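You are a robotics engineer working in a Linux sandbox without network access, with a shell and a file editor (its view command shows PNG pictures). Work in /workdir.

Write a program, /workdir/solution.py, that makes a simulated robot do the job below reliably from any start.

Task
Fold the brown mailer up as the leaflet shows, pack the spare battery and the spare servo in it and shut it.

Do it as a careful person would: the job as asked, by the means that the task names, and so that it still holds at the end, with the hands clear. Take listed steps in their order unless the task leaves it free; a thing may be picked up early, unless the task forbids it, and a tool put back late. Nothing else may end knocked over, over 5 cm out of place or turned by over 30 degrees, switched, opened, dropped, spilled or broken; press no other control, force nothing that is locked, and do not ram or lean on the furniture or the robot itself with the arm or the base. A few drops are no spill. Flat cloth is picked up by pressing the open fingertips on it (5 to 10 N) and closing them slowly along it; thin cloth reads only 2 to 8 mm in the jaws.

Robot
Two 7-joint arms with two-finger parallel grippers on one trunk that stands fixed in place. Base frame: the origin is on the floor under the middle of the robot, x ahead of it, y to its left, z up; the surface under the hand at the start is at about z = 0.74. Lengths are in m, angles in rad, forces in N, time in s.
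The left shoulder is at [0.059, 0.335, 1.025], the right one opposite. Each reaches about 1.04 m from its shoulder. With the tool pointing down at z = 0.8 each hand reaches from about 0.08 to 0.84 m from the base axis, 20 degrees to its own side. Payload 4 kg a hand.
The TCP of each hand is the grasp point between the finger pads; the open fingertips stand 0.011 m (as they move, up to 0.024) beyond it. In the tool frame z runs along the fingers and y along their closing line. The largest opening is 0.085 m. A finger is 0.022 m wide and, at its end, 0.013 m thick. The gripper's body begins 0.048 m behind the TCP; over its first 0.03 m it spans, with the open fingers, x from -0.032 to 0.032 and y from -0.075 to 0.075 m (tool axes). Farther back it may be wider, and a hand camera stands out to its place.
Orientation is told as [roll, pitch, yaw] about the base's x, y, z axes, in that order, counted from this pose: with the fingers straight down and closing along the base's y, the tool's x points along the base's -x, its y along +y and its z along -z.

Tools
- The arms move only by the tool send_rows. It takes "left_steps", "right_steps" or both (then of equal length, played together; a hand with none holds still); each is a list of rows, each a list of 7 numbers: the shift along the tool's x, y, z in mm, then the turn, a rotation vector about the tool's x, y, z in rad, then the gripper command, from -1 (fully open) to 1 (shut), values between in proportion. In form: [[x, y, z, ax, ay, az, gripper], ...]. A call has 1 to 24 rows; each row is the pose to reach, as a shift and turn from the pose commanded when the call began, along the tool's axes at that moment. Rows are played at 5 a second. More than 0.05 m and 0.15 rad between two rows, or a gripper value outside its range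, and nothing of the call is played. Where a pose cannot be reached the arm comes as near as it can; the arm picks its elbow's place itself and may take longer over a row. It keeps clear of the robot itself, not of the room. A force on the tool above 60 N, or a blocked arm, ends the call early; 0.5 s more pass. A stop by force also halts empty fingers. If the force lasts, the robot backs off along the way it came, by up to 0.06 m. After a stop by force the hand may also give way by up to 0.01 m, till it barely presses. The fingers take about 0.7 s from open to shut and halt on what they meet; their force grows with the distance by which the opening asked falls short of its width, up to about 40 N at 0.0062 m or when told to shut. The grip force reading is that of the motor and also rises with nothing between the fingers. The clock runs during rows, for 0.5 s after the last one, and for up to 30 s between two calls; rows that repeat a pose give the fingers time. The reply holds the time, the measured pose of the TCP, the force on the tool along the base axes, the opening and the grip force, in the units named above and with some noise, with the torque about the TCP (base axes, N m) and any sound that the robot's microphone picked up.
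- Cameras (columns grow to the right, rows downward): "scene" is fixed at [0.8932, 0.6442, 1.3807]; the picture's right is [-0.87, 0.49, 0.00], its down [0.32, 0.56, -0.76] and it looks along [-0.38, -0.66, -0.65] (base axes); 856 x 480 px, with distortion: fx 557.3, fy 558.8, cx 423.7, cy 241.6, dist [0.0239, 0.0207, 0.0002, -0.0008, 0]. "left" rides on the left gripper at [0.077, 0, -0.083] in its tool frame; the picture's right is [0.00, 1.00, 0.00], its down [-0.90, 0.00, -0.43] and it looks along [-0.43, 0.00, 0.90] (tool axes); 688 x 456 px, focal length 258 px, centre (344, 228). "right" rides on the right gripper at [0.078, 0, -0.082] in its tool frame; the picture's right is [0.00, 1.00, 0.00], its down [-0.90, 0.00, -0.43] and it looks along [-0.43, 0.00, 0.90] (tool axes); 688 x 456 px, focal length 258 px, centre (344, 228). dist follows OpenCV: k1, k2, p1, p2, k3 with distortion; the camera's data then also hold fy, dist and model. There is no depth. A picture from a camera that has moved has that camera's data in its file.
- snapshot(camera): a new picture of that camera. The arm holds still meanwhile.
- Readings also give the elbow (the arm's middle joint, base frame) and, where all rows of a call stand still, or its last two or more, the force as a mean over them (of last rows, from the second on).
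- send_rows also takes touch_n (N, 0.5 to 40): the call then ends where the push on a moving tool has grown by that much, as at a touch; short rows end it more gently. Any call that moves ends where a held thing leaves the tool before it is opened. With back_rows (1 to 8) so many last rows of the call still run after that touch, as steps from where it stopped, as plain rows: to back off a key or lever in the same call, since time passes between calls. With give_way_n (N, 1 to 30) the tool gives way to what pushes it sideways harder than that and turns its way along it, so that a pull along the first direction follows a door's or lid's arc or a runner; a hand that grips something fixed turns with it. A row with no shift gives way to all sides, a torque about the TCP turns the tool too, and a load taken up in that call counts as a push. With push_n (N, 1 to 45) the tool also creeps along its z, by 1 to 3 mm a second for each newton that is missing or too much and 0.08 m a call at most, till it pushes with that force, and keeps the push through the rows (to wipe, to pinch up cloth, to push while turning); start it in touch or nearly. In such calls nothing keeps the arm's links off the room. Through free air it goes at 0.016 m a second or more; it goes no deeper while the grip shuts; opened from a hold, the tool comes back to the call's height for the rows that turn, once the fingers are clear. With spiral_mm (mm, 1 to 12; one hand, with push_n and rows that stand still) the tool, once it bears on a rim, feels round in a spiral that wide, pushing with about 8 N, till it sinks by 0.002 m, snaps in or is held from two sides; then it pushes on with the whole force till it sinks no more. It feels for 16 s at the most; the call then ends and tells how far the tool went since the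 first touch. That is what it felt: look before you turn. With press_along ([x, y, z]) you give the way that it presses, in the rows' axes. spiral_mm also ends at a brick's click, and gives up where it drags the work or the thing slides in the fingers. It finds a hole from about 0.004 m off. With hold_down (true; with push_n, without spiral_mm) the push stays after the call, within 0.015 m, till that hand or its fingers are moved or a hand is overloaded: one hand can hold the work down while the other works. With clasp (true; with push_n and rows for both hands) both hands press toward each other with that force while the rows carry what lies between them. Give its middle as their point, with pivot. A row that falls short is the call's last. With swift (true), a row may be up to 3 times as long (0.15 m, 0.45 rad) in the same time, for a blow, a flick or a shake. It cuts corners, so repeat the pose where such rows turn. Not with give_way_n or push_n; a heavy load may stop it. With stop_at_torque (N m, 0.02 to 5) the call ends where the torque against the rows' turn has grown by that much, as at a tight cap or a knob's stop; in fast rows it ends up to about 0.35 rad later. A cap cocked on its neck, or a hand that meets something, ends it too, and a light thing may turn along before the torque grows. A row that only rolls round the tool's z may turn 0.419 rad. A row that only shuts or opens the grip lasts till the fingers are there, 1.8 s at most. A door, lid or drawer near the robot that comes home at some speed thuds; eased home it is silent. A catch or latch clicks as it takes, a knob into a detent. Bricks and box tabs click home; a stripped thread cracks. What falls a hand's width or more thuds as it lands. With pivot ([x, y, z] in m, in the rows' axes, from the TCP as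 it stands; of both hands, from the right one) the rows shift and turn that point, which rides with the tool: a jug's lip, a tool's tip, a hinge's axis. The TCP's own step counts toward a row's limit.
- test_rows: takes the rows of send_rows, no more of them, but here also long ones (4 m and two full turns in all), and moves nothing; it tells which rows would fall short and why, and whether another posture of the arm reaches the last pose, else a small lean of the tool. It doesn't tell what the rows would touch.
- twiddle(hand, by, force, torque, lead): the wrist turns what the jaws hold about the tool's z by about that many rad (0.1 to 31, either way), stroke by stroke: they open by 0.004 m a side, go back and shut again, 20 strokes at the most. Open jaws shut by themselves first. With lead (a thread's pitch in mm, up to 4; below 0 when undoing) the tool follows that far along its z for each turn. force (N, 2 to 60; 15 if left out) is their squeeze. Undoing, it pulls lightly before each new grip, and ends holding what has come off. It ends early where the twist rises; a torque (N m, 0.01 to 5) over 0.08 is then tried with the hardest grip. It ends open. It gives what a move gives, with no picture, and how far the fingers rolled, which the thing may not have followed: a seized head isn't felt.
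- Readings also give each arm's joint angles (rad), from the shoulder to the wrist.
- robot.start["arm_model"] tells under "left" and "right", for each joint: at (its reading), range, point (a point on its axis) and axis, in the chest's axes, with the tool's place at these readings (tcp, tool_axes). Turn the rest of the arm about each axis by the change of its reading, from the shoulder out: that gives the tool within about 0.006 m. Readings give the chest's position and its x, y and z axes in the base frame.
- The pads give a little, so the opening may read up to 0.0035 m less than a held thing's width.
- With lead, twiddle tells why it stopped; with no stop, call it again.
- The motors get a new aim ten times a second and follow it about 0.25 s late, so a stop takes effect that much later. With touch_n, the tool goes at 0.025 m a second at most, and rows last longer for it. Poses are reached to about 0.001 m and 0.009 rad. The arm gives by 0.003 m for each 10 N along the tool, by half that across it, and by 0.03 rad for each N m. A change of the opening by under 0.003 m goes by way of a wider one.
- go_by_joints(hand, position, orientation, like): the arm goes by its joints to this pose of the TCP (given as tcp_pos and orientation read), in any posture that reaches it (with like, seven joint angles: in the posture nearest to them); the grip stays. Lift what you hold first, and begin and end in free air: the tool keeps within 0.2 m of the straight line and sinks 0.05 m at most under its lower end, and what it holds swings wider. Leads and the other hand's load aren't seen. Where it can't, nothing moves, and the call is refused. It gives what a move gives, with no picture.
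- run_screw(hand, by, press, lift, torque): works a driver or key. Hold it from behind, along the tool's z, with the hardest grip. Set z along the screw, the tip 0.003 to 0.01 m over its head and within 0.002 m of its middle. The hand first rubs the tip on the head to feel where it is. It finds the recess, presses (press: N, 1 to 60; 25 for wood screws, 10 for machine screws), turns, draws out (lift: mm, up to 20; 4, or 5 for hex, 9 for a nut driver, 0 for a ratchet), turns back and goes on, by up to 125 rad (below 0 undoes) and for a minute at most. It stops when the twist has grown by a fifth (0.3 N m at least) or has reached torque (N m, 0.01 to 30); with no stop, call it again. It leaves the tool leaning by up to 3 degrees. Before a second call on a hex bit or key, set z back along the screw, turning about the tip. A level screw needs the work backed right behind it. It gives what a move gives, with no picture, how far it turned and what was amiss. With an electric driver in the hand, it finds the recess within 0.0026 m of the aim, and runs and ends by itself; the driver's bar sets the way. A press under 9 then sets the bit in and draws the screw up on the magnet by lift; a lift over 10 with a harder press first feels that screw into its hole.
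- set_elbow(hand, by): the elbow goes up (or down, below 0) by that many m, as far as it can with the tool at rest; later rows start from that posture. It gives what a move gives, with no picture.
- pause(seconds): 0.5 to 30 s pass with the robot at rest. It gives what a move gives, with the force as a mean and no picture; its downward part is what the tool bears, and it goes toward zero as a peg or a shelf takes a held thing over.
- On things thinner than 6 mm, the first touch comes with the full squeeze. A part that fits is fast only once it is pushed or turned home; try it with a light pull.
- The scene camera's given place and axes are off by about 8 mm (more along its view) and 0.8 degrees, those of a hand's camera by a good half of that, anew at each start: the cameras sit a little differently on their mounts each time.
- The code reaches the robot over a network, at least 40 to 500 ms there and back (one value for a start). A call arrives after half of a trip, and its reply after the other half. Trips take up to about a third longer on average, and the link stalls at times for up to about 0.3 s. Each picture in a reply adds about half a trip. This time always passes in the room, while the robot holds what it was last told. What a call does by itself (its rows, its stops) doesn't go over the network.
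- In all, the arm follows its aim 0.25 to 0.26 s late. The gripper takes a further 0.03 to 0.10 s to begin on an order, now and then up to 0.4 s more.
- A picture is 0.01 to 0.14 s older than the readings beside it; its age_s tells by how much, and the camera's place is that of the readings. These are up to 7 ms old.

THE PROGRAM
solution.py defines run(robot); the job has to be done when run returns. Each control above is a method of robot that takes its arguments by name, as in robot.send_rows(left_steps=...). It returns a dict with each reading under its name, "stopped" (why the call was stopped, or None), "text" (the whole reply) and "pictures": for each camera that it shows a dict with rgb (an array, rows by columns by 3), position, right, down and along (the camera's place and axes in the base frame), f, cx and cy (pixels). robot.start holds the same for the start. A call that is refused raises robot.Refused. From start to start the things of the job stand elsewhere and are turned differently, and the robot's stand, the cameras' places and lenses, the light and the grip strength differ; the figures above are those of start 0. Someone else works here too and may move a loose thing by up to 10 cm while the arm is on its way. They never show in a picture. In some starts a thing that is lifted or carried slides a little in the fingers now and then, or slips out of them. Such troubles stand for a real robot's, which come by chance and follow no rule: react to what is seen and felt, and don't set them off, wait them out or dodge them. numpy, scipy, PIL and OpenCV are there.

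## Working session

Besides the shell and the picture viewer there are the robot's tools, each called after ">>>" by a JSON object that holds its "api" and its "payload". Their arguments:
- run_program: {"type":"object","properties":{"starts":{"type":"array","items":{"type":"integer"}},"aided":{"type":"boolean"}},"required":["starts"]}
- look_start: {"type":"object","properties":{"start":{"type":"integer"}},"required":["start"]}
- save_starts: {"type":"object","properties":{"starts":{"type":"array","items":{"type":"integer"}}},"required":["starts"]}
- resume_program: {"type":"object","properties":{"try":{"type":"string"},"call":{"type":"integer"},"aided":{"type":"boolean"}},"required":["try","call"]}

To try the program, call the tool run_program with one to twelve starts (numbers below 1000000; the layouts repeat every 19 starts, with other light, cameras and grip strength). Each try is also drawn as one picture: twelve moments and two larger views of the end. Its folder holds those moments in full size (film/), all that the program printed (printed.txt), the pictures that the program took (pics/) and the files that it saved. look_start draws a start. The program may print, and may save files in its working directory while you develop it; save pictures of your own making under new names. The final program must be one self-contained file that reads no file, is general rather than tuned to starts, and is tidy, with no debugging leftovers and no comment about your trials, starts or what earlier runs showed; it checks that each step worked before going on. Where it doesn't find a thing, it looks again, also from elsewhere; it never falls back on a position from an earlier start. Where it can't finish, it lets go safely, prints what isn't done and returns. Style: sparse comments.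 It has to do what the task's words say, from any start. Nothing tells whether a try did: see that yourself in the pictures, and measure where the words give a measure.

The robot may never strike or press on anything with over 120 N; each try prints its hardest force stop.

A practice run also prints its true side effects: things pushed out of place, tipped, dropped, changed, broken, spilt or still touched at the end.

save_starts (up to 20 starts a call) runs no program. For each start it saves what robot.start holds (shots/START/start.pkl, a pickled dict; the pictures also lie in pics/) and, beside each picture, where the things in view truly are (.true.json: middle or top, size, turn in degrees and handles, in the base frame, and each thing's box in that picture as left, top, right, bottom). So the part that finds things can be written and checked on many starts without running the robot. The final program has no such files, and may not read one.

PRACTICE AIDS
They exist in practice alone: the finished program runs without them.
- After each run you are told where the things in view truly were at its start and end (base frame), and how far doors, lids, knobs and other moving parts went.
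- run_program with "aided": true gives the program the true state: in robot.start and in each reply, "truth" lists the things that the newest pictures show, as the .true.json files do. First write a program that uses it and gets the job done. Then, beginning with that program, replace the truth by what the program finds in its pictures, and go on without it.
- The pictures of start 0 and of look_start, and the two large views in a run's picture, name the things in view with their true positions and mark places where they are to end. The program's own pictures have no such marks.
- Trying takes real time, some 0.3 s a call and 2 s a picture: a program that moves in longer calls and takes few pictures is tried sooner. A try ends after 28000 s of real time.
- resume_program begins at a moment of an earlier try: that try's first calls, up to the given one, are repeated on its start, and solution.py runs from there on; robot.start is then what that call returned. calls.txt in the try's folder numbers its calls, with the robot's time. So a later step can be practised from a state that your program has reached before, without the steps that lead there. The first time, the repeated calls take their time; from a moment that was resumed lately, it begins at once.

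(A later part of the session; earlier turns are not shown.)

>>> {"api": "run_program", "payload": {"starts": [190,191,192,193,194,195,196,198,199,200,201,197], "aided": true}}

```text
start 190: the program ran to its end; ended at 932 s after 432 calls; force stops 0; side effects: none; picture: runs/075_start190/film.png
truly, at the start (base frame, m): brown mailer middle [0.591, 0.149, 0.741], turned -142.0 degrees; spare battery middle [0.586, -0.105, 0.748], turned 123.0 degrees; brown mailer inside top [0.593, 0.146, 0.743], turned -142.0 degrees; spare servo middle [0.492, -0.068, 0.749], turned 160.0 degrees; brown mailer front wall middle [0.547, 0.207, 0.741], turned to 0.0 degrees (shut 90.0, open 0.0); brown mailer right front ear middle [0.472, 0.148, 0.741], turned to -0.0 degrees (shut 90.0, open 0.0); brown mailer left front ear middle [0.623, 0.264, 0.741], turned to -0.0 degrees (shut 90.0, open 0.0); brown mailer right outer wall middle [0.508, 0.085, 0.741], turned to -0.0 degrees (shut 90.0, open 0.0); brown mailer right wall top middle [0.484, 0.067, 0.741], turned to -0.0 degrees (shut 90.0, open 0.0); brown mailer left outer wall middle [0.674, 0.214, 0.741], turned to -0.0 degrees (shut 90.0, open 0.0); brown mailer right inner wall middle [0.461, 0.05, 0.741], turned to -0.0 degrees (shut 90.0, open 0.0); brown mailer left wall top middle [0.698, 0.232, 0.741], turned to -0.0 degrees (shut 90.0, open 0.0); brown mailer back wall middle [0.636, 0.091, 0.741], turned to -0.0 degrees (shut 90.0, open 0.0); brown mailer right back ear middle [0.559, 0.035, 0.741], turned to 0.0 degrees (shut 90.0, open 0.0); brown mailer left inner wall middle [0.721, 0.249, 0.741], turned to -0.0 degrees (shut 90.0, open 0.0); brown mailer left back ear middle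 [0.71, 0.151, 0.741], turned to 0.0 degrees (shut 90.0, open 0.0)
truly, at the end (base frame, m): brown mailer middle [0.467, 0.022, 0.741], turned -88.0 degrees; brown mailer left wall top middle [0.464, 0.097, 0.794], turned to 92.8 degrees (shut 90.0, open 0.0); brown mailer right wall top middle [0.469, -0.053, 0.794], turned to 93.9 degrees (shut 90.0, open 0.0); brown mailer left outer wall middle [0.464, 0.101, 0.768], turned to 89.5 degrees (shut 90.0, open 0.0); brown mailer left lid wing middle [0.466, 0.087, 0.774], turned to 95.1 degrees (shut 90.0, open 0.0); brown mailer left inner wall middle [0.465, 0.093, 0.768], turned to 86.4 degrees (shut 90.0, open 0.0); brown mailer right outer wall middle [0.469, -0.056, 0.768], turned to 89.5 degrees (shut 90.0, open 0.0); brown mailer right lid wing middle [0.47, -0.043, 0.774], turned to 95.3 degrees (shut 90.0, open 0.0); brown mailer right inner wall middle [0.469, -0.049, 0.768], turned to 85.3 degrees (shut 90.0, open 0.0); brown mailer lid middle [0.467, 0.022, 0.793], turned to 91.0 degrees (shut 90.0, open 0.0); brown mailer front wall middle [0.42, 0.021, 0.768], turned to 89.0 degrees (shut 90.0, open 0.0); brown mailer back wall middle [0.513, 0.023, 0.768], turned to 91.4 degrees (shut 90.0, open 0.0); red plug middle [0.446, -0.38, 0.746], turned -45.0 degrees; yellow plug middle [0.489, -0.42, 0.746], turned -45.0 degrees; blue plug middle [0.531, -0.463, 0.746], turned -45.0 degrees
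truly, parts that move: brown mailer front wall turns from 90 (shut) to 0 (open) degrees: 0 at the start, 0 to 141.6 on the way, 89 at the end; brown mailer right front ear turns from 90 (shut) to 0 (open) degrees: -0 at the start, -14.5 to 167.1 on the way, 89.4 at the end; brown mailer left front ear turns from 90 (shut) to 0 (open) degrees: -0 at the start, -14.5 to 162.5 on the way, 89.4 at the end; brown mailer right outer wall turns from 90 (shut) to 0 (open) degrees: -0 at the start, -0.2 to 90.5 on the way, 89.5 at the end; brown mailer right wall top turns from 90 (shut) to 0 (open) degrees: -0 at the start, -0 to 98.2 on the way, 93.9 at the end; brown mailer left outer wall turns from 90 (shut) to 0 (open) degrees: -0 at the start, -1.1 to 90.7 on the way, 89.5 at the end; brown mailer right inner wall turns from 90 (shut) to 0 (open) degrees: -0 at the start, -0 to 109.2 on the way, 85.3 at the end; brown mailer left wall top turns from 90 (shut) to 0 (open) degrees: -0 at the start, -0.7 to 92.8 on the way, 92.8 at the end

start 191: the program ran to its end; ended at 857 s after 402 calls; force stops 0; side effects: none; picture: runs/075_start191/film.png
truly, at the start (base frame, m): brown mailer middle [0.347, 0.021, 0.741], turned -122.0 degrees; spare battery middle [0.392, -0.21, 0.748], turned -49.0 degrees; brown mailer inside top [0.35, 0.019, 0.743], turned -122.0 degrees; spare servo middle [0.307, -0.291, 0.749], turned -175.0 degrees; red plug middle [0.584, -0.453, 0.746], turned 0.0 degrees; yellow plug middle [0.643, -0.451, 0.746], turned 0.0 degrees; mailer leaflet middle [0.739, -0.023, 0.873], turned -87.0 degrees; brown mailer left lid wing middle [0.515, 0.017, 0.741], turned to 0.0 degrees (shut 90.0, open 0.0); brown mailer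 left back ear middle [0.458, 0.064, 0.741], turned to 0.0 degrees (shut 90.0, open 0.0); blue plug middle [0.703, -0.451, 0.746], turned 0.0 degrees; brown mailer left wall top middle [0.419, 0.136, 0.741], turned to -0.0 degrees (shut 90.0, open 0.0); brown mailer left inner wall middle [0.434, 0.16, 0.741], turned to -0.0 degrees (shut 90.0, open 0.0); brown mailer lid middle [0.469, -0.056, 0.741], turned to -0.0 degrees (shut 90.0, open 0.0); brown mailer left outer wall middle [0.403, 0.11, 0.741], turned to -0.0 degrees (shut 90.0, open 0.0); brown mailer back wall middle [0.409, -0.018, 0.741], turned to -0.0 degrees (shut 90.0, open 0.0); brown mailer tuck flap middle [0.526, -0.092, 0.741], turned to -0.0 degrees (shut 90.0, open 0.0)
truly, at the end (base frame, m): brown mailer left wall top middle [0.46, 0.094, 0.794], turned to 94.0 degrees (shut 90.0, open 0.0); brown mailer right wall top middle [0.463, -0.056, 0.794], turned to 93.7 degrees (shut 90.0, open 0.0); brown mailer left outer wall middle [0.46, 0.098, 0.768], turned to 89.5 degrees (shut 90.0, open 0.0); brown mailer right outer wall middle [0.463, -0.059, 0.768], turned to 89.5 degrees (shut 90.0, open 0.0); brown mailer left lid wing middle [0.462, 0.084, 0.774], turned to 96.1 degrees (shut 90.0, open 0.0); brown mailer left inner wall middle [0.46, 0.09, 0.768], turned to 85.2 degrees (shut 90.0, open 0.0); brown mailer right lid wing middle [0.463, -0.046, 0.774], turned to 96.4 degrees (shut 90.0, open 0.0); brown mailer right inner wall middle [0.463, -0.052, 0.768], turned to 85.5 degrees (shut 90.0, open 0.0); brown mailer lid middle [0.462, 0.019, 0.792], turned to 91.2 degrees (shut 90.0, open 0.0); brown mailer front wall middle [0.415, 0.018, 0.768], turned to 89.0 degrees (shut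 90.0, open 0.0); brown mailer tuck flap middle [0.418, 0.018, 0.767], turned to 88.3 degrees (shut 90.0, open 0.0); brown mailer back wall middle [0.507, 0.02, 0.768], turned to 91.4 degrees (shut 90.0, open 0.0); plug-in relay middle [0.348, 0.468, 0.755], turned -97.0 degrees; push-on knob middle [0.278, 0.467, 0.748], turned -94.0 degrees; mailer leaflet middle [0.739, -0.023, 0.873], turned -87.0 degrees; red plug middle [0.584, -0.453, 0.746], turned 0.0 degrees
truly, parts that move: brown mailer left lid wing turns from 90 (shut) to 0 (open) degrees: 0 at the start, 0 to 166 on the way, 96.1 at the end; brown mailer left back ear turns from 90 (shut) to 0 (open) degrees: 0 at the start, 0 to 158.4 on the way, 89.4 at the end; brown mailer left wall top turns from 90 (shut) to 0 (open) degrees: -0 at the start, -0 to 94.3 on the way, 94 at the end; brown mailer left inner wall turns from 90 (shut) to 0 (open) degrees: -0 at the start, -0 to 110.5 on the way, 85.2 at the end; brown mailer lid turns from 90 (shut) to 0 (open) degrees: -0 at the start, -3.4 to 93.5 on the way, 91.2 at the end; brown mailer left outer wall turns from 90 (shut) to 0 (open) degrees: -0 at the start, -0.2 to 90.8 on the way, 89.5 at the end; brown mailer back wall turns from 90 (shut) to 0 (open) degrees: -0 at the start, -0.1 to 133.1 on the way, 91.4 at the end; brown mailer tuck flap turns from 90 (shut) to 0 (open) degrees: -0 at the start, -33.8 to 102.1 on the way, 88.3 at the end

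start 192: the program ran to its end; ended at 974 s after 413 calls; force stops 0; side effects: none; picture: runs/075_start192/film.png
truly, at the start (base frame, m): brown mailer middle [0.291, 0.025, 0.741], turned -73.0 degrees; spare battery middle [0.325, -0.21, 0.748], turned -3.0 degrees; brown mailer inside top [0.295, 0.026, 0.743], turned -73.0 degrees; spare servo middle [0.483, -0.144, 0.749], turned -50.0 degrees; mailer leaflet middle [0.705, 0.079, 0.873], turned -75.0 degrees; brown mailer tuck flap middle [0.495, 0.085, 0.741], turned to -0.0 degrees (shut 90.0, open 0.0); brown mailer lid middle [0.43, 0.066, 0.741], turned to -0.0 degrees (shut 90.0, open 0.0); brown mailer left lid wing middle [0.406, 0.148, 0.741], turned to 0.0 degrees (shut 90.0, open 0.0); red plug middle [0.584, -0.403, 0.746], turned 0.0 degrees; brown mailer right lid wing middle [0.454, -0.016, 0.741], turned to 0.0 degrees (shut 90.0, open 0.0); yellow plug middle [0.643, -0.401, 0.746], turned 0.0 degrees; brown mailer back wall middle [0.362, 0.046, 0.741], turned to -0.0 degrees (shut 90.0, open 0.0); brown mailer left back ear middle [0.333, 0.136, 0.741], turned to 0.0 degrees (shut 90.0, open 0.0); brown mailer right back ear middle [0.387, -0.046, 0.741], turned to 0.0 degrees (shut 90.0, open 0.0); blue plug middle [0.703, -0.401, 0.746], turned 0.0 degrees; brown mailer left outer wall middle [0.262, 0.125, 0.741], turned to -0.0 degrees (shut 90.0, open 0.0)
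truly, at the end (base frame, m): brown mailer middle [0.456, 0.02, 0.741], turned -88.0 degrees; brown mailer left wall top middle [0.454, 0.095, 0.794], turned to 94.0 degrees (shut 90.0, open 0.0); brown mailer right wall top middle [0.458, -0.055, 0.794], turned to 94.0 degrees (shut 90.0, open 0.0); brown mailer left outer wall middle [0.454, 0.098, 0.768], turned to 89.5 degrees (shut 90.0, open 0.0); brown mailer left lid wing middle [0.455, 0.085, 0.774], turned to 96.1 degrees (shut 90.0, open 0.0); brown mailer right outer wall middle [0.458, -0.059, 0.768], turned to 89.5 degrees (shut 90.0, open 0.0); brown mailer left inner wall middle [0.454, 0.091, 0.768], turned to 85.2 degrees (shut 90.0, open 0.0); brown mailer right lid wing middle [0.459, -0.045, 0.774], turned to 96.0 degrees (shut 90.0, open 0.0); brown mailer right inner wall middle [0.458, -0.051, 0.768], turned to 85.2 degrees (shut 90.0, open 0.0); brown mailer lid middle [0.456, 0.02, 0.793], turned to 91.1 degrees (shut 90.0, open 0.0); brown mailer front wall middle [0.409, 0.018, 0.768], turned to 89.2 degrees (shut 90.0, open 0.0); brown mailer tuck flap middle [0.412, 0.019, 0.768], turned to 88.4 degrees (shut 90.0, open 0.0); brown mailer back wall middle [0.502, 0.021, 0.768], turned to 91.3 degrees (shut 90.0, open 0.0); mailer leaflet middle [0.705, 0.079, 0.873], turned -75.0 degrees; plug-in relay middle [0.348, 0.518, 0.755], turned -97.0 degrees; push-on knob middle [0.278, 0.517, 0.748], turned -94.0 degrees
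truly, parts that move: brown mailer tuck flap turns from 90 (shut) to 0 (open) degrees: -0 at the start, -34 to 102.7 on the way, 88.4 at the end; brown mailer lid turns from 90 (shut) to 0 (open) degrees: -0 at the start, -4.4 to 91.5 on the way, 91.1 at the end; brown mailer left lid wing turns from 90 (shut) to 0 (open) degrees: 0 at the start, 0 to 162.4 on the way, 96.1 at the end; brown mailer right lid wing turns from 90 (shut) to 0 (open) degrees: 0 at the start, 0 to 162.1 on the way, 96 at the end; brown mailer back wall turns from 90 (shut) to 0 (open) degrees: -0 at the start, -0.1 to 134.2 on the way, 91.3 at the end; brown mailer left back ear turns from 90 (shut) to 0 (open) degrees: 0 at the start, -0.4 to 158.1 on the way, 89.4 at the end; brown mailer right back ear turns from 90 (shut) to 0 (open) degrees: 0 at the start, 0 to 155.1 on the way, 89.4 at the end; brown mailer left outer wall turns from 90 (shut) to 0 (open) degrees: -0 at the start, -0.2 to 90.7 on the way, 89.5 at the end

start 193: the program ran to its end; ended at 1490 s after 746 calls; force stops 0; side effects: none; picture: runs/075_start193/film.png
truly, at the start (base frame, m): brown mailer middle [0.369, 0.219, 0.741], turned -114.0 degrees; spare battery middle [0.471, 0.016, 0.748], turned -103.0 degrees; brown mailer inside top [0.372, 0.218, 0.743], turned -114.0 degrees; spare servo middle [0.285, -0.054, 0.749], turned -134.0 degrees; brown mailer right inner wall middle [0.302, 0.07, 0.741], turned to -0.0 degrees (shut 90.0, open 0.0); brown mailer right back ear middle [0.395, 0.104, 0.741], turned to 0.0 degrees (shut 90.0, open 0.0); brown mailer right wall top middle [0.314, 0.096, 0.741], turned to -0.0 degrees (shut 90.0, open 0.0); brown mailer right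 lid wing middle [0.466, 0.082, 0.741], turned to 0.0 degrees (shut 90.0, open 0.0); brown mailer left inner wall middle [0.435, 0.369, 0.741], turned to -0.0 degrees (shut 90.0, open 0.0); brown mailer left wall top middle [0.424, 0.342, 0.741], turned to -0.0 degrees (shut 90.0, open 0.0); brown mailer right outer wall middle [0.326, 0.123, 0.741], turned to -0.0 degrees (shut 90.0, open 0.0); brown mailer left outer wall middle [0.411, 0.315, 0.741], turned to -0.0 degrees (shut 90.0, open 0.0); brown mailer left front ear middle [0.342, 0.335, 0.741], turned to -0.0 degrees (shut 90.0, open 0.0); plug-in relay middle [0.348, 0.617, 0.755], turned -97.0 degrees; brown mailer left back ear middle [0.473, 0.277, 0.741], turned to 0.0 degrees (shut 90.0, open 0.0); brown mailer right front ear middle [0.265, 0.162, 0.741], turned to -0.0 degrees (shut 90.0, open 0.0)
truly, at the end (base frame, m): brown mailer middle [0.369, 0.219, 0.742], turned -114.0 degrees; spare battery middle [0.617, -0.088, 0.748], turned -63.0 degrees; brown mailer inside top [0.372, 0.218, 0.743], turned -114.0 degrees; spare servo middle [0.562, -0.184, 0.749], turned -132.0 degrees; brown mailer right lid wing middle [0.466, 0.082, 0.742], turned to -0.0 degrees (shut 90.0, open 0.0); brown mailer tuck flap middle [0.562, 0.133, 0.742], turned to -0.0 degrees (shut 90.0, open 0.0); yellow plug middle [0.643, -0.301, 0.746], turned 0.0 degrees; red plug middle [0.584, -0.303, 0.746], turned 0.0 degrees; blue plug middle [0.703, -0.301, 0.746], turned 0.0 degrees; brown mailer lid middle [0.501, 0.161, 0.742], turned to -0.0 degrees (shut 90.0, open 0.0); brown mailer right back ear middle [0.395, 0.104, 0.742], turned to 0.0 degrees (shut 90.0, open 0.0); brown mailer left back ear middle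 [0.473, 0.277, 0.742], turned to 0.0 degrees (shut 90.0, open 0.0); brown mailer left outer wall middle [0.411, 0.315, 0.742], turned to 0.0 degrees (shut 90.0, open 0.0); brown mailer left wall top middle [0.424, 0.342, 0.742], turned to -0.0 degrees (shut 90.0, open 0.0); brown mailer back wall middle [0.436, 0.19, 0.742], turned to 0.0 degrees (shut 90.0, open 0.0); brown mailer left inner wall middle [0.435, 0.369, 0.742], turned to -0.0 degrees (shut 90.0, open 0.0)
truly, parts that move: brown mailer right inner wall turns from 90 (shut) to 0 (open) degrees: -0 at the start, -0 to -0 on the way, -0 at the end; brown mailer right back ear turns from 90 (shut) to 0 (open) degrees: 0 at the start, 0 to 0 on the way, 0 at the end; brown mailer right wall top turns from 90 (shut) to 0 (open) degrees: -0 at the start, -0 to -0 on the way, -0 at the end; brown mailer right lid wing turns from 90 (shut) to 0 (open) degrees: 0 at the start, 0 to 0 on the way, -0 at the end; brown mailer left inner wall turns from 90 (shut) to 0 (open) degrees: -0 at the start, -0 to -0 on the way, -0 at the end; brown mailer left wall top turns from 90 (shut) to 0 (open) degrees: -0 at the start, -0 to -0 on the way, -0 at the end; brown mailer right outer wall turns from 90 (shut) to 0 (open) degrees: -0 at the start, -0 to -0 on the way, 0 at the end; brown mailer left outer wall turns from 90 (shut) to 0 (open) degrees: -0 at the start, -0 to -0 on the way, 0 at the end
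raising the front wall: the battery was not gripped
raising the front wall: the mailer did not get to its place
raising the front wall: the mailer did not get to its place
raising the front wall: the mailer did not get to its place
raising the front wall: the mailer did not get to its place
raising the front wall: the mailer did not get to its place

start 194: the program ran to its end; ended at 946 s after 446 calls; force stops 0; side effects: none; picture: runs/075_start194/film.png
truly, at the start (base frame, m): brown mailer middle [0.303, 0.11, 0.741], turned -65.0 degrees; spare battery middle [0.462, -0.087, 0.748], turned -65.0 degrees; brown mailer inside top [0.306, 0.111, 0.743], turned -65.0 degrees; spare servo middle [0.471, -0.178, 0.749], turned -15.0 degrees; mailer leaflet middle [0.736, 0.174, 0.873], turned -79.0 degrees; brown mailer tuck flap middle [0.494, 0.2, 0.741], turned to -0.0 degrees (shut 90.0, open 0.0); brown mailer left lid wing middle [0.397, 0.249, 0.741], turned to 0.0 degrees (shut 90.0, open 0.0); brown mailer lid middle [0.433, 0.171, 0.741], turned to -0.0 degrees (shut 90.0, open 0.0); brown mailer right lid wing middle [0.47, 0.094, 0.741], turned to 0.0 degrees (shut 90.0, open 0.0); brown mailer back wall middle [0.369, 0.141, 0.741], turned to -0.0 degrees (shut 90.0, open 0.0); red plug middle [0.584, -0.303, 0.746], turned 0.0 degrees; brown mailer left back ear middle [0.327, 0.226, 0.741], turned to 0.0 degrees (shut 90.0, open 0.0); yellow plug middle [0.643, -0.301, 0.746], turned 0.0 degrees; brown mailer right back ear middle [0.408, 0.055, 0.741], turned to 0.0 degrees (shut 90.0, open 0.0); brown mailer right inner wall middle [0.373, -0.038, 0.741], turned to -0.0 degrees (shut 90.0, open 0.0); blue plug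 middle [0.703, -0.301, 0.746], turned 0.0 degrees
truly, at the end (base frame, m): brown mailer middle [0.459, 0.021, 0.741], turned -92.0 degrees; brown mailer left wall top middle [0.461, 0.097, 0.794], turned to 94.1 degrees (shut 90.0, open 0.0); brown mailer right wall top middle [0.457, -0.054, 0.794], turned to 93.5 degrees (shut 90.0, open 0.0); brown mailer left outer wall middle [0.461, 0.1, 0.768], turned to 89.5 degrees (shut 90.0, open 0.0); brown mailer left lid wing middle [0.461, 0.086, 0.774], turned to 96.4 degrees (shut 90.0, open 0.0); brown mailer left inner wall middle [0.46, 0.093, 0.768], turned to 85.2 degrees (shut 90.0, open 0.0); brown mailer right outer wall middle [0.456, -0.057, 0.768], turned to 89.5 degrees (shut 90.0, open 0.0); brown mailer right lid wing middle [0.458, -0.044, 0.774], turned to 95.2 degrees (shut 90.0, open 0.0); brown mailer right inner wall middle [0.457, -0.05, 0.768], turned to 85.7 degrees (shut 90.0, open 0.0); brown mailer lid middle [0.459, 0.021, 0.793], turned to 91.1 degrees (shut 90.0, open 0.0); brown mailer front wall middle [0.412, 0.023, 0.768], turned to 89.0 degrees (shut 90.0, open 0.0); brown mailer back wall middle [0.504, 0.02, 0.768], turned to 91.4 degrees (shut 90.0, open 0.0); red plug middle [0.584, -0.303, 0.746], turned 0.0 degrees; mailer leaflet middle [0.736, 0.174, 0.873], turned -79.0 degrees; yellow plug middle [0.643, -0.301, 0.746], turned 0.0 degrees; blue plug middle [0.703, -0.301, 0.746], turned 0.0 degrees
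truly, parts that move: brown mailer tuck flap turns from 90 (shut) to 0 (open) degrees: -0 at the start, -32.8 to 103 on the way, 88.4 at the end; brown mailer left lid wing turns from 90 (shut) to 0 (open) degrees: 0 at the start, 0 to 163.6 on the way, 96.4 at the end; brown mailer lid turns from 90 (shut) to 0 (open) degrees: -0 at the start, -3.7 to 91.5 on the way, 91.1 at the end; brown mailer right lid wing turns from 90 (shut) to 0 (open) degrees: 0 at the start, 0 to 161.8 on the way, 95.2 at the end; brown mailer back wall turns from 90 (shut) to 0 (open) degrees: -0 at the start, -0 to 132.8 on the way, 91.4 at the end; brown mailer left back ear turns from 90 (shut) to 0 (open) degrees: 0 at the start, -0.5 to 160.5 on the way, 89.4 at the end; brown mailer right back ear turns from 90 (shut) to 0 (open) degrees: 0 at the start, 0 to 153.3 on the way, 89.4 at the end; brown mailer right inner wall turns from 90 (shut) to 0 (open) degrees: -0 at the start, -0 to 111.6 on the way, 85.7 at the end
packing the battery: the battery was not gripped

start 195: the program ran to its end; ended at 1062 s after 424 calls; force stops 0; side effects: none; picture: runs/075_start195/film.png
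truly, at the start (base frame, m): brown mailer middle [0.46, 0.119, 0.741], turned 46.0 degrees; spare battery middle [0.513, -0.066, 0.748], turned -126.0 degrees; brown mailer inside top [0.457, 0.122, 0.743], turned 46.0 degrees; spare servo middle [0.374, -0.11, 0.749], turned -179.0 degrees; brown mailer right back ear middle [0.475, 0.237, 0.741], turned to 0.0 degrees (shut 90.0, open 0.0); brown mailer right outer wall middle [0.533, 0.194, 0.741], turned to -0.0 degrees (shut 90.0, open 0.0); brown mailer right wall top middle [0.554, 0.216, 0.741], turned to -0.0 degrees (shut 90.0, open 0.0); brown mailer right inner wall middle [0.574, 0.236, 0.741], turned to -0.0 degrees (shut 90.0, open 0.0); brown mailer right lid wing middle [0.416, 0.281, 0.741], turned to 0.0 degrees (shut 90.0, open 0.0); brown mailer left front ear middle [0.445, 0.001, 0.741], turned to -0.0 degrees (shut 90.0, open 0.0); brown mailer back wall middle [0.407, 0.17, 0.741], turned to -0.0 degrees (shut 90.0, open 0.0); brown mailer right front ear middle [0.577, 0.137, 0.741], turned to -0.0 degrees (shut 90.0, open 0.0); brown mailer lid middle [0.356, 0.22, 0.741], turned to -0.0 degrees (shut 90.0, open 0.0); red plug middle [0.684, -0.353, 0.746], turned 0.0 degrees; brown mailer front wall middle [0.512, 0.068, 0.741], turned to 0.0 degrees (shut 90.0, open 0.0); brown mailer left inner wall middle [0.345, 0.002, 0.741], turned to -0.0 degrees (shut 90.0, open 0.0)
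truly, at the end (base frame, m): brown mailer middle [0.45, 0.02, 0.741], turned -90.0 degrees; spare battery middle [0.6, -0.129, 0.748], turned -126.0 degrees; brown mailer inside top [0.454, 0.02, 0.743], turned -90.0 degrees; spare servo middle [0.345, -0.23, 0.749], turned 148.0 degrees; brown mailer left inner wall middle [0.449, 0.144, 0.791], turned to 83.1 degrees (shut 90.0, open 0.0); brown mailer right front ear middle [0.422, -0.053, 0.768], turned to 95.9 degrees (shut 90.0, open 0.0); brown mailer front wall middle [0.402, 0.019, 0.768], turned to 86.0 degrees (shut 90.0, open 0.0); brown mailer left wall top middle [0.449, 0.149, 0.765], turned to 1.2 degrees (shut 90.0, open 0.0); brown mailer left lid wing middle [0.539, 0.106, 0.829], turned to -0.7 degrees (shut 90.0, open 0.0); brown mailer right back ear middle [0.49, -0.055, 0.773], turned to 89.6 degrees (shut 90.0, open 0.0); brown mailer left outer wall middle [0.449, 0.122, 0.753], turned to 24.4 degrees (shut 90.0, open 0.0); brown mailer left back ear middle [0.489, 0.094, 0.773], turned to 93.4 degrees (shut 90.0, open 0.0); brown mailer left front ear middle [0.421, 0.092, 0.768], turned to 98.2 degrees (shut 90.0, open 0.0); brown mailer right outer wall middle [0.451, -0.085, 0.742], turned to 0.6 degrees (shut 90.0, open 0.0); brown mailer right lid wing middle [0.54, -0.066, 0.83], turned to 0.4 degrees (shut 90.0, open 0.0); brown mailer lid middle [0.539, 0.02, 0.83], turned to -0.7 degrees (shut 90.0, open 0.0)
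truly, parts that move: brown mailer right back ear turns from 90 (shut) to 0 (open) degrees: 0 at the start, 0 to 153.7 on the way, 89.6 at the end; brown mailer right outer wall turns from 90 (shut) to 0 (open) degrees: -0 at the start, -3.6 to 1 on the way, 0.6 at the end; brown mailer right wall top turns from 90 (shut) to 0 (open) degrees: -0 at the start, -0.4 to 1.3 on the way, -0.1 at the end; brown mailer right inner wall turns from 90 (shut) to 0 (open) degrees: -0 at the start, -0 to 2.1 on the way, -0 at the end; brown mailer right lid wing turns from 90 (shut) to 0 (open) degrees: 0 at the start, 0 to 0.6 on the way, 0.4 at the end; brown mailer left front ear turns from 90 (shut) to 0 (open) degrees: -0 at the start, -23.6 to 164.3 on the way, 98.2 at the end; brown mailer back wall turns from 90 (shut) to 0 (open) degrees: -0 at the start, -0.1 to 133.9 on the way, 64.2 at the end; brown mailer right front ear turns from 90 (shut) to 0 (open) degrees: -0 at the start, -23.6 to 164.3 on the way, 95.9 at the end
raising the front wall: the servo was not gripped
rolling the left side: the tab of the left side did not click home
rolling the left side: the tab of the left side did not click home
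rolling the left side: the left side did not stay up
rolling the left side: the left side did not stay up
rolling the left side: the left side did not stay up
rolling the left side: the left side did not stay up

start 196: the program ran to its end; ended at 845 s after 400 calls; force stops 0; side effects: none; picture: runs/075_start196/film.png
truly, at the start (base frame, m): brown mailer middle [0.426, 0.159, 0.741], turned -62.0 degrees; spare battery middle [0.36, -0.058, 0.748], turned 124.0 degrees; brown mailer inside top [0.429, 0.16, 0.743], turned -62.0 degrees; spare servo middle [0.626, -0.128, 0.749], turned -160.0 degrees; brown mailer right inner wall middle [0.503, 0.014, 0.741], turned to -0.0 degrees (shut 90.0, open 0.0); brown mailer right wall top middle [0.489, 0.04, 0.741], turned to -0.0 degrees (shut 90.0, open 0.0); brown mailer left lid wing middle [0.512, 0.303, 0.741], turned to 0.0 degrees (shut 90.0, open 0.0); brown mailer right front ear middle [0.407, 0.041, 0.741], turned to -0.0 degrees (shut 90.0, open 0.0); brown mailer right outer wall middle [0.475, 0.066, 0.741], turned to -0.0 degrees (shut 90.0, open 0.0); brown mailer left back ear middle [0.444, 0.276, 0.741], turned to 0.0 degrees (shut 90.0, open 0.0); brown mailer lid middle [0.553, 0.227, 0.741], turned to -0.0 degrees (shut 90.0, open 0.0); red plug middle [0.634, -0.403, 0.746], turned 0.0 degrees; brown mailer tuck flap middle [0.612, 0.259, 0.741], turned to -0.0 degrees (shut 90.0, open 0.0); brown mailer back wall middle [0.49, 0.193, 0.741], turned to -0.0 degrees (shut 90.0, open 0.0); brown mailer right back ear middle [0.533, 0.109, 0.741], turned to 0.0 degrees (shut 90.0, open 0.0); brown mailer left wall top middle [0.362, 0.277, 0.741], turned to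 -0.0 degrees (shut 90.0, open 0.0)
truly, at the end (base frame, m): brown mailer middle [0.457, 0.014, 0.741], turned -86.0 degrees; brown mailer left wall top middle [0.452, 0.089, 0.794], turned to 92.9 degrees (shut 90.0, open 0.0); brown mailer right wall top middle [0.462, -0.061, 0.794], turned to 93.8 degrees (shut 90.0, open 0.0); brown mailer left outer wall middle [0.451, 0.092, 0.768], turned to 89.5 degrees (shut 90.0, open 0.0); brown mailer right outer wall middle [0.463, -0.064, 0.768], turned to 89.5 degrees (shut 90.0, open 0.0); brown mailer left lid wing middle [0.453, 0.079, 0.774], turned to 95.2 degrees (shut 90.0, open 0.0); brown mailer left inner wall middle [0.452, 0.085, 0.768], turned to 86.3 degrees (shut 90.0, open 0.0); brown mailer right lid wing middle [0.463, -0.051, 0.774], turned to 95.1 degrees (shut 90.0, open 0.0); brown mailer right inner wall middle [0.462, -0.057, 0.768], turned to 85.4 degrees (shut 90.0, open 0.0); brown mailer lid middle [0.457, 0.014, 0.793], turned to 91.0 degrees (shut 90.0, open 0.0); brown mailer front wall middle [0.41, 0.011, 0.768], turned to 89.0 degrees (shut 90.0, open 0.0); brown mailer back wall middle [0.503, 0.017, 0.768], turned to 91.4 degrees (shut 90.0, open 0.0); plug-in relay middle [0.398, 0.518, 0.755], turned -97.0 degrees; push-on knob middle [0.328, 0.517, 0.748], turned -94.0 degrees; red plug middle [0.634, -0.403, 0.746], turned 0.0 degrees; mailer leaflet middle [0.785, 0.139, 0.873], turned -79.0 degrees
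truly, parts that move: brown mailer right inner wall turns from 90 (shut) to 0 (open) degrees: -0 at the start, -0 to 109.5 on the way, 85.4 at the end; brown mailer right wall top turns from 90 (shut) to 0 (open) degrees: -0 at the start, -0.3 to 98 on the way, 93.8 at the end; brown mailer left lid wing turns from 90 (shut) to 0 (open) degrees: 0 at the start, 0 to 164.1 on the way, 95.2 at the end; brown mailer right front ear turns from 90 (shut) to 0 (open) degrees: -0 at the start, -16.2 to 169 on the way, 89.4 at the end; brown mailer right outer wall turns from 90 (shut) to 0 (open) degrees: -0 at the start, -4.2 to 90.6 on the way, 89.5 at the end; brown mailer left back ear turns from 90 (shut) to 0 (open) degrees: 0 at the start, -1.3 to 160.2 on the way, 89.4 at the end; brown mailer lid turns from 90 (shut) to 0 (open) degrees: -0 at the start, -3.2 to 91.4 on the way, 91 at the end; brown mailer tuck flap turns from 90 (shut) to 0 (open) degrees: -0 at the start, -33 to 105.3 on the way, 88.5 at the end

start 198: the program ran to its end; ended at 906 s after 425 calls; force stops 0; side effects: none; picture: runs/075_start198/film.png
truly, at the start (base frame, m): brown mailer middle [0.363, 0.096, 0.741], turned -106.0 degrees; spare battery middle [0.561, -0.059, 0.748], turned 131.0 degrees; brown mailer inside top [0.367, 0.095, 0.743], turned -106.0 degrees; spare servo middle [0.434, -0.165, 0.749], turned -67.0 degrees; brown mailer left lid wing middle [0.526, 0.138, 0.741], turned to 0.0 degrees (shut 90.0, open 0.0); brown mailer left back ear middle [0.458, 0.167, 0.741], turned to 0.0 degrees (shut 90.0, open 0.0); brown mailer left inner wall middle [0.409, 0.253, 0.741], turned to -0.0 degrees (shut 90.0, open 0.0); brown mailer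 left wall top middle [0.401, 0.225, 0.741], turned to -0.0 degrees (shut 90.0, open 0.0); brown mailer left outer wall middle [0.392, 0.197, 0.741], turned to -0.0 degrees (shut 90.0, open 0.0); mailer leaflet middle [0.764, 0.076, 0.873], turned -82.0 degrees; brown mailer lid middle [0.502, 0.056, 0.741], turned to -0.0 degrees (shut 90.0, open 0.0); brown mailer back wall middle [0.434, 0.075, 0.741], turned to -0.0 degrees (shut 90.0, open 0.0); brown mailer tuck flap middle [0.567, 0.037, 0.741], turned to -0.0 degrees (shut 90.0, open 0.0); brown mailer left front ear middle [0.321, 0.207, 0.741], turned to -0.0 degrees (shut 90.0, open 0.0); red plug middle [0.634, -0.303, 0.746], turned 0.0 degrees; brown mailer right lid wing middle [0.478, -0.027, 0.741], turned to 0.0 degrees (shut 90.0, open 0.0)
truly, at the end (base frame, m): brown mailer middle [0.462, 0.019, 0.741], turned -89.0 degrees; brown mailer left wall top middle [0.46, 0.094, 0.794], turned to 94.0 degrees (shut 90.0, open 0.0); brown mailer right wall top middle [0.463, -0.056, 0.794], turned to 93.8 degrees (shut 90.0, open 0.0); brown mailer left outer wall middle [0.46, 0.098, 0.768], turned to 89.5 degrees (shut 90.0, open 0.0); brown mailer left lid wing middle [0.462, 0.084, 0.774], turned to 96.2 degrees (shut 90.0, open 0.0); brown mailer left inner wall middle [0.461, 0.091, 0.768], turned to 85.2 degrees (shut 90.0, open 0.0); brown mailer right outer wall middle [0.463, -0.059, 0.768], turned to 89.5 degrees (shut 90.0, open 0.0); brown mailer right lid wing middle [0.464, -0.046, 0.774], turned to 94.7 degrees (shut 90.0, open 0.0); brown mailer right inner wall middle [0.463, -0.052, 0.768], turned to 85.4 degrees (shut 90.0, open 0.0); brown mailer lid middle [0.462, 0.019, 0.793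], turned to 91.0 degrees (shut 90.0, open 0.0); brown mailer front wall middle [0.415, 0.018, 0.768], turned to 89.1 degrees (shut 90.0, open 0.0); brown mailer tuck flap middle [0.418, 0.018, 0.768], turned to 88.6 degrees (shut 90.0, open 0.0); brown mailer back wall middle [0.508, 0.02, 0.768], turned to 91.4 degrees (shut 90.0, open 0.0); red plug middle [0.634, -0.303, 0.746], turned 0.0 degrees; yellow plug middle [0.693, -0.301, 0.746], turned 0.0 degrees; mailer leaflet middle [0.764, 0.076, 0.873], turned -82.0 degrees
truly, parts that move: brown mailer left lid wing turns from 90 (shut) to 0 (open) degrees: 0 at the start, 0 to 163.3 on the way, 96.2 at the end; brown mailer left back ear turns from 90 (shut) to 0 (open) degrees: 0 at the start, -0.1 to 159 on the way, 89.4 at the end; brown mailer left inner wall turns from 90 (shut) to 0 (open) degrees: -0 at the start, -0 to 110.4 on the way, 85.2 at the end; brown mailer left wall top turns from 90 (shut) to 0 (open) degrees: -0 at the start, -0 to 94.8 on the way, 94 at the end; brown mailer left outer wall turns from 90 (shut) to 0 (open) degrees: -0 at the start, -0.2 to 90.7 on the way, 89.5 at the end; brown mailer lid turns from 90 (shut) to 0 (open) degrees: -0 at the start, -3.4 to 91.5 on the way, 91 at the end; brown mailer back wall turns from 90 (shut) to 0 (open) degrees: -0 at the start, -0 to 133.7 on the way, 91.4 at the end; brown mailer tuck flap turns from 90 (shut) to 0 (open) degrees: -0 at the start, -33.6 to 125.3 on the way, 88.6 at the end

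start 199: the program ran to its end; ended at 1160 s after 476 calls; force stops 0; side effects: none; picture: runs/075_start199/film.png
truly, at the start (base frame, m): brown mailer middle [0.612, 0.101, 0.741], turned 156.0 degrees; spare battery middle [0.411, -0.047, 0.748], turned 98.0 degrees; brown mailer inside top [0.61, 0.097, 0.743], turned 156.0 degrees; spare servo middle [0.389, -0.161, 0.749], turned 123.0 degrees; brown mailer tuck flap middle [0.525, -0.093, 0.741], turned to -0.0 degrees (shut 90.0, open 0.0); brown mailer lid middle [0.553, -0.031, 0.741], turned to -0.0 degrees (shut 90.0, open 0.0); brown mailer left lid wing middle [0.631, -0.067, 0.741], turned to 0.0 degrees (shut 90.0, open 0.0); brown mailer right wall top middle [0.489, 0.156, 0.741], turned to -0.0 degrees (shut 90.0, open 0.0); brown mailer right outer wall middle [0.516, 0.144, 0.741], turned to -0.0 degrees (shut 90.0, open 0.0); brown mailer right front ear middle [0.555, 0.205, 0.741], turned to -0.0 degrees (shut 90.0, open 0.0); brown mailer right inner wall middle [0.463, 0.168, 0.741], turned to -0.0 degrees (shut 90.0, open 0.0); brown mailer right lid wing middle [0.474, 0.004, 0.741], turned to 0.0 degrees (shut 90.0, open 0.0); brown mailer right back ear middle [0.496, 0.074, 0.741], turned to 0.0 degrees (shut 90.0, open 0.0); brown mailer back wall middle [0.582, 0.034, 0.741], turned to -0.0 degrees (shut 90.0, open 0.0); brown mailer front wall middle [0.642, 0.167, 0.741], turned to 0.0 degrees (shut 90.0, open 0.0); brown mailer left back ear middle [0.669, -0.004, 0.741], turned to 0.0 degrees (shut 90.0, open 0.0)
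truly, at the end (base frame, m): brown mailer middle [0.467, 0.02, 0.741], turned -88.0 degrees; brown mailer left wall top middle [0.465, 0.095, 0.794], turned to 94.0 degrees (shut 90.0, open 0.0); brown mailer right wall top middle [0.469, -0.055, 0.794], turned to 93.3 degrees (shut 90.0, open 0.0); brown mailer left outer wall middle [0.464, 0.098, 0.768], turned to 89.5 degrees (shut 90.0, open 0.0); brown mailer left lid wing middle [0.466, 0.085, 0.774], turned to 97.0 degrees (shut 90.0, open 0.0); brown mailer left inner wall middle [0.465, 0.091, 0.768], turned to 85.2 degrees (shut 90.0, open 0.0); brown mailer right outer wall middle [0.469, -0.059, 0.768], turned to 89.5 degrees (shut 90.0, open 0.0); brown mailer right lid wing middle [0.469, -0.046, 0.774], turned to 93.6 degrees (shut 90.0, open 0.0); brown mailer right inner wall middle [0.469, -0.052, 0.768], turned to 85.9 degrees (shut 90.0, open 0.0); brown mailer lid middle [0.467, 0.02, 0.793], turned to 90.6 degrees (shut 90.0, open 0.0); brown mailer front wall middle [0.42, 0.018, 0.768], turned to 89.0 degrees (shut 90.0, open 0.0); brown mailer back wall middle [0.513, 0.021, 0.768], turned to 91.4 degrees (shut 90.0, open 0.0); red plug middle [0.446, -0.38, 0.746], turned -45.0 degrees; yellow plug middle [0.489, -0.42, 0.746], turned -45.0 degrees; blue plug middle [0.531, -0.463, 0.746], turned -45.0 degrees; mailer leaflet middle [0.818, -0.234, 0.873], turned -139.0 degrees
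truly, parts that move: brown mailer tuck flap turns from 90 (shut) to 0 (open) degrees: -0 at the start, -33.6 to 102.9 on the way, 88.9 at the end; brown mailer lid turns from 90 (shut) to 0 (open) degrees: -0 at the start, -3.6 to 91.7 on the way, 90.6 at the end; brown mailer left lid wing turns from 90 (shut) to 0 (open) degrees: 0 at the start, 0 to 163.8 on the way, 97 at the end; brown mailer right wall top turns from 90 (shut) to 0 (open) degrees: -0 at the start, -0 to 98 on the way, 93.3 at the end; brown mailer right outer wall turns from 90 (shut) to 0 (open) degrees: -0 at the start, -0 to 90.6 on the way, 89.5 at the end; brown mailer right front ear turns from 90 (shut) to 0 (open) degrees: -0 at the start, -19.8 to 166 on the way, 89.4 at the end; brown mailer right inner wall turns from 90 (shut) to 0 (open) degrees: -0 at the start, -0 to 109.7 on the way, 85.9 at the end; brown mailer right lid wing turns from 90 (shut) to 0 (open) degrees: 0 at the start, 0 to 160.6 on the way, 93.6 at the end
packing the servo: the servo does not lie well in the box
packing the servo: a finger came down on the servo

start 200: the program ran to its end; ended at 912 s after 431 calls; force stops 0; side effects: none; picture: runs/075_start200/film.png
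truly, at the start (base frame, m): brown mailer middle [0.308, 0.11, 0.741], turned -86.0 degrees; spare battery middle [0.344, -0.134, 0.748], turned 128.0 degrees; brown mailer inside top [0.312, 0.11, 0.743], turned -86.0 degrees; spare servo middle [0.422, -0.116, 0.749], turned 81.0 degrees; brown mailer left lid wing middle [0.447, 0.205, 0.741], turned to 0.0 degrees (shut 90.0, open 0.0); brown mailer tuck flap middle [0.52, 0.123, 0.741], turned to -0.0 degrees (shut 90.0, open 0.0); brown mailer lid middle [0.452, 0.119, 0.741], turned to -0.0 degrees (shut 90.0, open 0.0); brown mailer left back ear middle [0.373, 0.209, 0.741], turned to 0.0 degrees (shut 90.0, open 0.0); brown mailer back wall middle [0.381, 0.115, 0.741], turned to -0.0 degrees (shut 90.0, open 0.0); brown mailer right lid wing middle [0.458, 0.033, 0.741], turned to 0.0 degrees (shut 90.0, open 0.0); mailer leaflet middle [0.759, 0.074, 0.873], turned -84.0 degrees; brown mailer right inner wall middle [0.318, -0.054, 0.741], turned to -0.0 degrees (shut 90.0, open 0.0); brown mailer right back ear middle [0.385, 0.02, 0.741], turned to 0.0 degrees (shut 90.0, open 0.0); brown mailer right wall top middle [0.316, -0.025, 0.741], turned to -0.0 degrees (shut 90.0, open 0.0); brown mailer right outer wall middle [0.315, 0.005, 0.741], turned to -0.0 degrees (shut 90.0, open 0.0); brown mailer left outer wall middle [0.301, 0.215, 0.741], turned to -0.0 degrees (shut 90.0, open 0.0)
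truly, at the end (base frame, m): brown mailer middle [0.466, 0.017, 0.741], turned -88.0 degrees; brown mailer left wall top middle [0.464, 0.092, 0.794], turned to 94.1 degrees (shut 90.0, open 0.0); brown mailer right wall top middle [0.469, -0.059, 0.794], turned to 93.6 degrees (shut 90.0, open 0.0); brown mailer left outer wall middle [0.464, 0.095, 0.768], turned to 89.5 degrees (shut 90.0, open 0.0); brown mailer left lid wing middle [0.465, 0.082, 0.774], turned to 95.7 degrees (shut 90.0, open 0.0); brown mailer right outer wall middle [0.469, -0.062, 0.768], turned to 89.5 degrees (shut 90.0, open 0.0); brown mailer left inner wall middle [0.464, 0.088, 0.768], turned to 85.1 degrees (shut 90.0, open 0.0); brown mailer right lid wing middle [0.47, -0.049, 0.774], turned to 95.4 degrees (shut 90.0, open 0.0); brown mailer right inner wall middle [0.469, -0.055, 0.768], turned to 85.6 degrees (shut 90.0, open 0.0); brown mailer lid middle [0.467, 0.017, 0.793], turned to 91.0 degrees (shut 90.0, open 0.0); brown mailer front wall middle [0.419, 0.015, 0.768], turned to 89.0 degrees (shut 90.0, open 0.0); brown mailer back wall middle [0.512, 0.018, 0.768], turned to 91.4 degrees (shut 90.0, open 0.0); red plug middle [0.584, -0.353, 0.746], turned 0.0 degrees; yellow plug middle [0.643, -0.351, 0.746], turned 0.0 degrees; mailer leaflet middle [0.759, 0.074, 0.873], turned -84.0 degrees; blue plug middle [0.703, -0.351, 0.746], turned 0.0 degrees
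truly, parts that move: brown mailer left lid wing turns from 90 (shut) to 0 (open) degrees: 0 at the start, 0 to 162.4 on the way, 95.7 at the end; brown mailer tuck flap turns from 90 (shut) to 0 (open) degrees: -0 at the start, -33.3 to 103.5 on the way, 88.6 at the end; brown mailer lid turns from 90 (shut) to 0 (open) degrees: -0 at the start, -3.5 to 91.5 on the way, 91 at the end; brown mailer left back ear turns from 90 (shut) to 0 (open) degrees: 0 at the start, 0 to 158.6 on the way, 89.4 at the end; brown mailer back wall turns from 90 (shut) to 0 (open) degrees: -0 at the start, -0 to 133.5 on the way, 91.4 at the end; brown mailer right lid wing turns from 90 (shut) to 0 (open) degrees: 0 at the start, 0 to 162 on the way, 95.4 at the end; brown mailer right inner wall turns from 90 (shut) to 0 (open) degrees: -0 at the start, -0 to 110.4 on the way, 85.6 at the end; brown mailer right back ear turns from 90 (shut) to 0 (open) degrees: 0 at the start, 0 to 156.7 on the way, 89.4 at the end
raising the front wall: the battery was not gripped

start 201: the program ran to its end; ended at 959 s after 414 calls; force stops 0; side effects: none; picture: runs/075_start201/film.png
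truly, at the start (base frame, m): brown mailer middle [0.448, 0.18, 0.741], turned -113.0 degrees; spare battery middle [0.478, -0.064, 0.748], turned -105.0 degrees; brown mailer inside top [0.452, 0.178, 0.743], turned -113.0 degrees; spare servo middle [0.477, -0.156, 0.749], turned 72.0 degrees; brown mailer left outer wall middle [0.489, 0.277, 0.741], turned to -0.0 degrees (shut 90.0, open 0.0); brown mailer left wall top middle [0.501, 0.304, 0.741], turned to -0.0 degrees (shut 90.0, open 0.0); brown mailer left front ear middle [0.419, 0.295, 0.741], turned to -0.0 degrees (shut 90.0, open 0.0); brown mailer left inner wall middle [0.512, 0.331, 0.741], turned to -0.0 degrees (shut 90.0, open 0.0); brown mailer left back ear middle [0.551, 0.239, 0.741], turned to 0.0 degrees (shut 90.0, open 0.0); brown mailer front wall middle [0.381, 0.208, 0.741], turned to 0.0 degrees (shut 90.0, open 0.0); brown mailer back wall middle [0.515, 0.151, 0.741], turned to -0.0 degrees (shut 90.0, open 0.0); brown mailer right inner wall middle [0.384, 0.029, 0.741], turned to -0.0 degrees (shut 90.0, open 0.0); brown mailer left lid wing middle [0.615, 0.202, 0.741], turned to 0.0 degrees (shut 90.0, open 0.0); brown mailer right wall top middle [0.395, 0.056, 0.741], turned to -0.0 degrees (shut 90.0, open 0.0); brown mailer right back ear middle [0.476, 0.065, 0.741], turned to 0.0 degrees (shut 90.0, open 0.0); brown mailer right lid wing middle [0.547, 0.044, 0.741], turned to 0.0 degrees (shut 90.0, open 0.0)
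truly, at the end (base frame, m): brown mailer middle [0.461, 0.017, 0.741], turned -89.0 degrees; brown mailer left wall top middle [0.46, 0.092, 0.794], turned to 93.7 degrees (shut 90.0, open 0.0); brown mailer right wall top middle [0.463, -0.059, 0.794], turned to 93.6 degrees (shut 90.0, open 0.0); brown mailer left outer wall middle [0.459, 0.095, 0.768], turned to 89.5 degrees (shut 90.0, open 0.0); brown mailer right outer wall middle [0.463, -0.062, 0.768], turned to 89.5 degrees (shut 90.0, open 0.0); brown mailer left lid wing middle [0.461, 0.082, 0.774], turned to 95.1 degrees (shut 90.0, open 0.0); brown mailer left inner wall middle [0.46, 0.088, 0.768], turned to 85.5 degrees (shut 90.0, open 0.0); brown mailer right lid wing middle [0.464, -0.049, 0.774], turned to 95.5 degrees (shut 90.0, open 0.0); brown mailer right inner wall middle [0.463, -0.055, 0.768], turned to 85.6 degrees (shut 90.0, open 0.0); brown mailer lid middle [0.462, 0.017, 0.792], turned to 91.1 degrees (shut 90.0, open 0.0); brown mailer front wall middle [0.414, 0.016, 0.768], turned to 89.0 degrees (shut 90.0, open 0.0); brown mailer back wall middle [0.507, 0.018, 0.768], turned to 91.4 degrees (shut 90.0, open 0.0); red plug middle [0.684, -0.353, 0.746], turned 0.0 degrees; push-on knob middle [0.378, 0.567, 0.748], turned -94.0 degrees; plug-in relay middle [0.448, 0.567, 0.755], turned -97.0 degrees
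truly, parts that move: brown mailer left outer wall turns from 90 (shut) to 0 (open) degrees: -0 at the start, -0.2 to 90.7 on the way, 89.5 at the end; brown mailer left wall top turns from 90 (shut) to 0 (open) degrees: -0 at the start, -0 to 94.2 on the way, 93.7 at the end; brown mailer left front ear turns from 90 (shut) to 0 (open) degrees: -0 at the start, -19.5 to 167.4 on the way, 89.4 at the end; brown mailer left inner wall turns from 90 (shut) to 0 (open) degrees: -0 at the start, -0 to 110.3 on the way, 85.5 at the end; brown mailer left back ear turns from 90 (shut) to 0 (open) degrees: 0 at the start, -0.8 to 158.7 on the way, 89.4 at the end; brown mailer front wall turns from 90 (shut) to 0 (open) degrees: 0 at the start, 0 to 143.2 on the way, 89 at the end; brown mailer back wall turns from 90 (shut) to 0 (open) degrees: -0 at the start, -0 to 133.5 on the way, 91.4 at the end; brown mailer right inner wall turns from 90 (shut) to 0 (open) degrees: -0 at the start, -0 to 110.9 on the way, 85.6 at the end

start 197: the program ran to its end; ended at 934 s after 417 calls; force stops 0; side effects: none; picture: runs/075_start197/film.png
truly, at the start (base frame, m): brown mailer middle [0.375, 0.136, 0.741], turned -69.0 degrees; spare battery middle [0.322, -0.161, 0.748], turned -138.0 degrees; brown mailer inside top [0.379, 0.137, 0.743], turned -69.0 degrees; spare servo middle [0.356, -0.077, 0.749], turned 158.0 degrees; brown mailer left lid wing middle [0.48, 0.267, 0.741], turned to 0.0 degrees (shut 90.0, open 0.0); brown mailer left back ear middle [0.409, 0.25, 0.741], turned to 0.0 degrees (shut 90.0, open 0.0); brown mailer lid middle [0.511, 0.187, 0.741], turned to -0.0 degrees (shut 90.0, open 0.0); brown mailer back wall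 middle [0.444, 0.162, 0.741], turned to -0.0 degrees (shut 90.0, open 0.0); brown mailer tuck flap middle [0.574, 0.211, 0.741], turned to -0.0 degrees (shut 90.0, open 0.0); brown mailer left outer wall middle [0.338, 0.234, 0.741], turned to -0.0 degrees (shut 90.0, open 0.0); brown mailer left wall top middle [0.328, 0.262, 0.741], turned to -0.0 degrees (shut 90.0, open 0.0); brown mailer left inner wall middle [0.318, 0.289, 0.741], turned to -0.0 degrees (shut 90.0, open 0.0); brown mailer right lid wing middle [0.541, 0.106, 0.741], turned to 0.0 degrees (shut 90.0, open 0.0); brown mailer right back ear middle [0.476, 0.072, 0.741], turned to 0.0 degrees (shut 90.0, open 0.0); brown mailer left front ear middle [0.275, 0.199, 0.741], turned to -0.0 degrees (shut 90.0, open 0.0); brown mailer front wall middle [0.308, 0.11, 0.741], turned to 0.0 degrees (shut 90.0, open 0.0)
truly, at the end (base frame, m): brown mailer left wall top middle [0.454, 0.093, 0.794], turned to 94.0 degrees (shut 90.0, open 0.0); brown mailer right wall top middle [0.462, -0.057, 0.794], turned to 93.7 degrees (shut 90.0, open 0.0); brown mailer left outer wall middle [0.454, 0.096, 0.768], turned to 89.5 degrees (shut 90.0, open 0.0); brown mailer left lid wing middle [0.456, 0.083, 0.774], turned to 95.9 degrees (shut 90.0, open 0.0); brown mailer right outer wall middle [0.462, -0.061, 0.768], turned to 89.5 degrees (shut 90.0, open 0.0); brown mailer left inner wall middle [0.454, 0.089, 0.768], turned to 85.2 degrees (shut 90.0, open 0.0); brown mailer right lid wing middle [0.462, -0.047, 0.774], turned to 95.2 degrees (shut 90.0, open 0.0); brown mailer right inner wall middle [0.462, -0.054, 0.768], turned to 85.5 degrees (shut 90.0, open 0.0); brown mailer lid middle [0.458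, 0.018, 0.793], turned to 91.4 degrees (shut 90.0, open 0.0); brown mailer front wall middle [0.411, 0.015, 0.768], turned to 89.4 degrees (shut 90.0, open 0.0); brown mailer tuck flap middle [0.414, 0.015, 0.768], turned to 88.1 degrees (shut 90.0, open 0.0); brown mailer back wall middle [0.504, 0.02, 0.768], turned to 91.1 degrees (shut 90.0, open 0.0); red plug middle [0.634, -0.353, 0.746], turned 0.0 degrees; yellow plug middle [0.693, -0.351, 0.746], turned 0.0 degrees; mailer leaflet middle [0.749, 0.036, 0.873], turned -94.0 degrees; plug-in relay middle [0.398, 0.568, 0.755], turned -97.0 degrees
truly, parts that move: brown mailer left lid wing turns from 90 (shut) to 0 (open) degrees: 0 at the start, 0 to 162.7 on the way, 95.9 at the end; brown mailer left back ear turns from 90 (shut) to 0 (open) degrees: 0 at the start, -0.4 to 159.1 on the way, 89.4 at the end; brown mailer lid turns from 90 (shut) to 0 (open) degrees: -0 at the start, -3.6 to 92.3 on the way, 91.4 at the end; brown mailer back wall turns from 90 (shut) to 0 (open) degrees: -0 at the start, -0 to 133.6 on the way, 91.1 at the end; brown mailer tuck flap turns from 90 (shut) to 0 (open) degrees: -0 at the start, -33.7 to 103.7 on the way, 88.1 at the end; brown mailer left outer wall turns from 90 (shut) to 0 (open) degrees: -0 at the start, -0.2 to 90.6 on the way, 89.5 at the end; brown mailer left wall top turns from 90 (shut) to 0 (open) degrees: -0 at the start, -0 to 94.4 on the way, 94 at the end; brown mailer left inner wall turns from 90 (shut) to 0 (open) degrees: -0 at the start, -0 to 110.3 on the way, 85.2 at the end
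```

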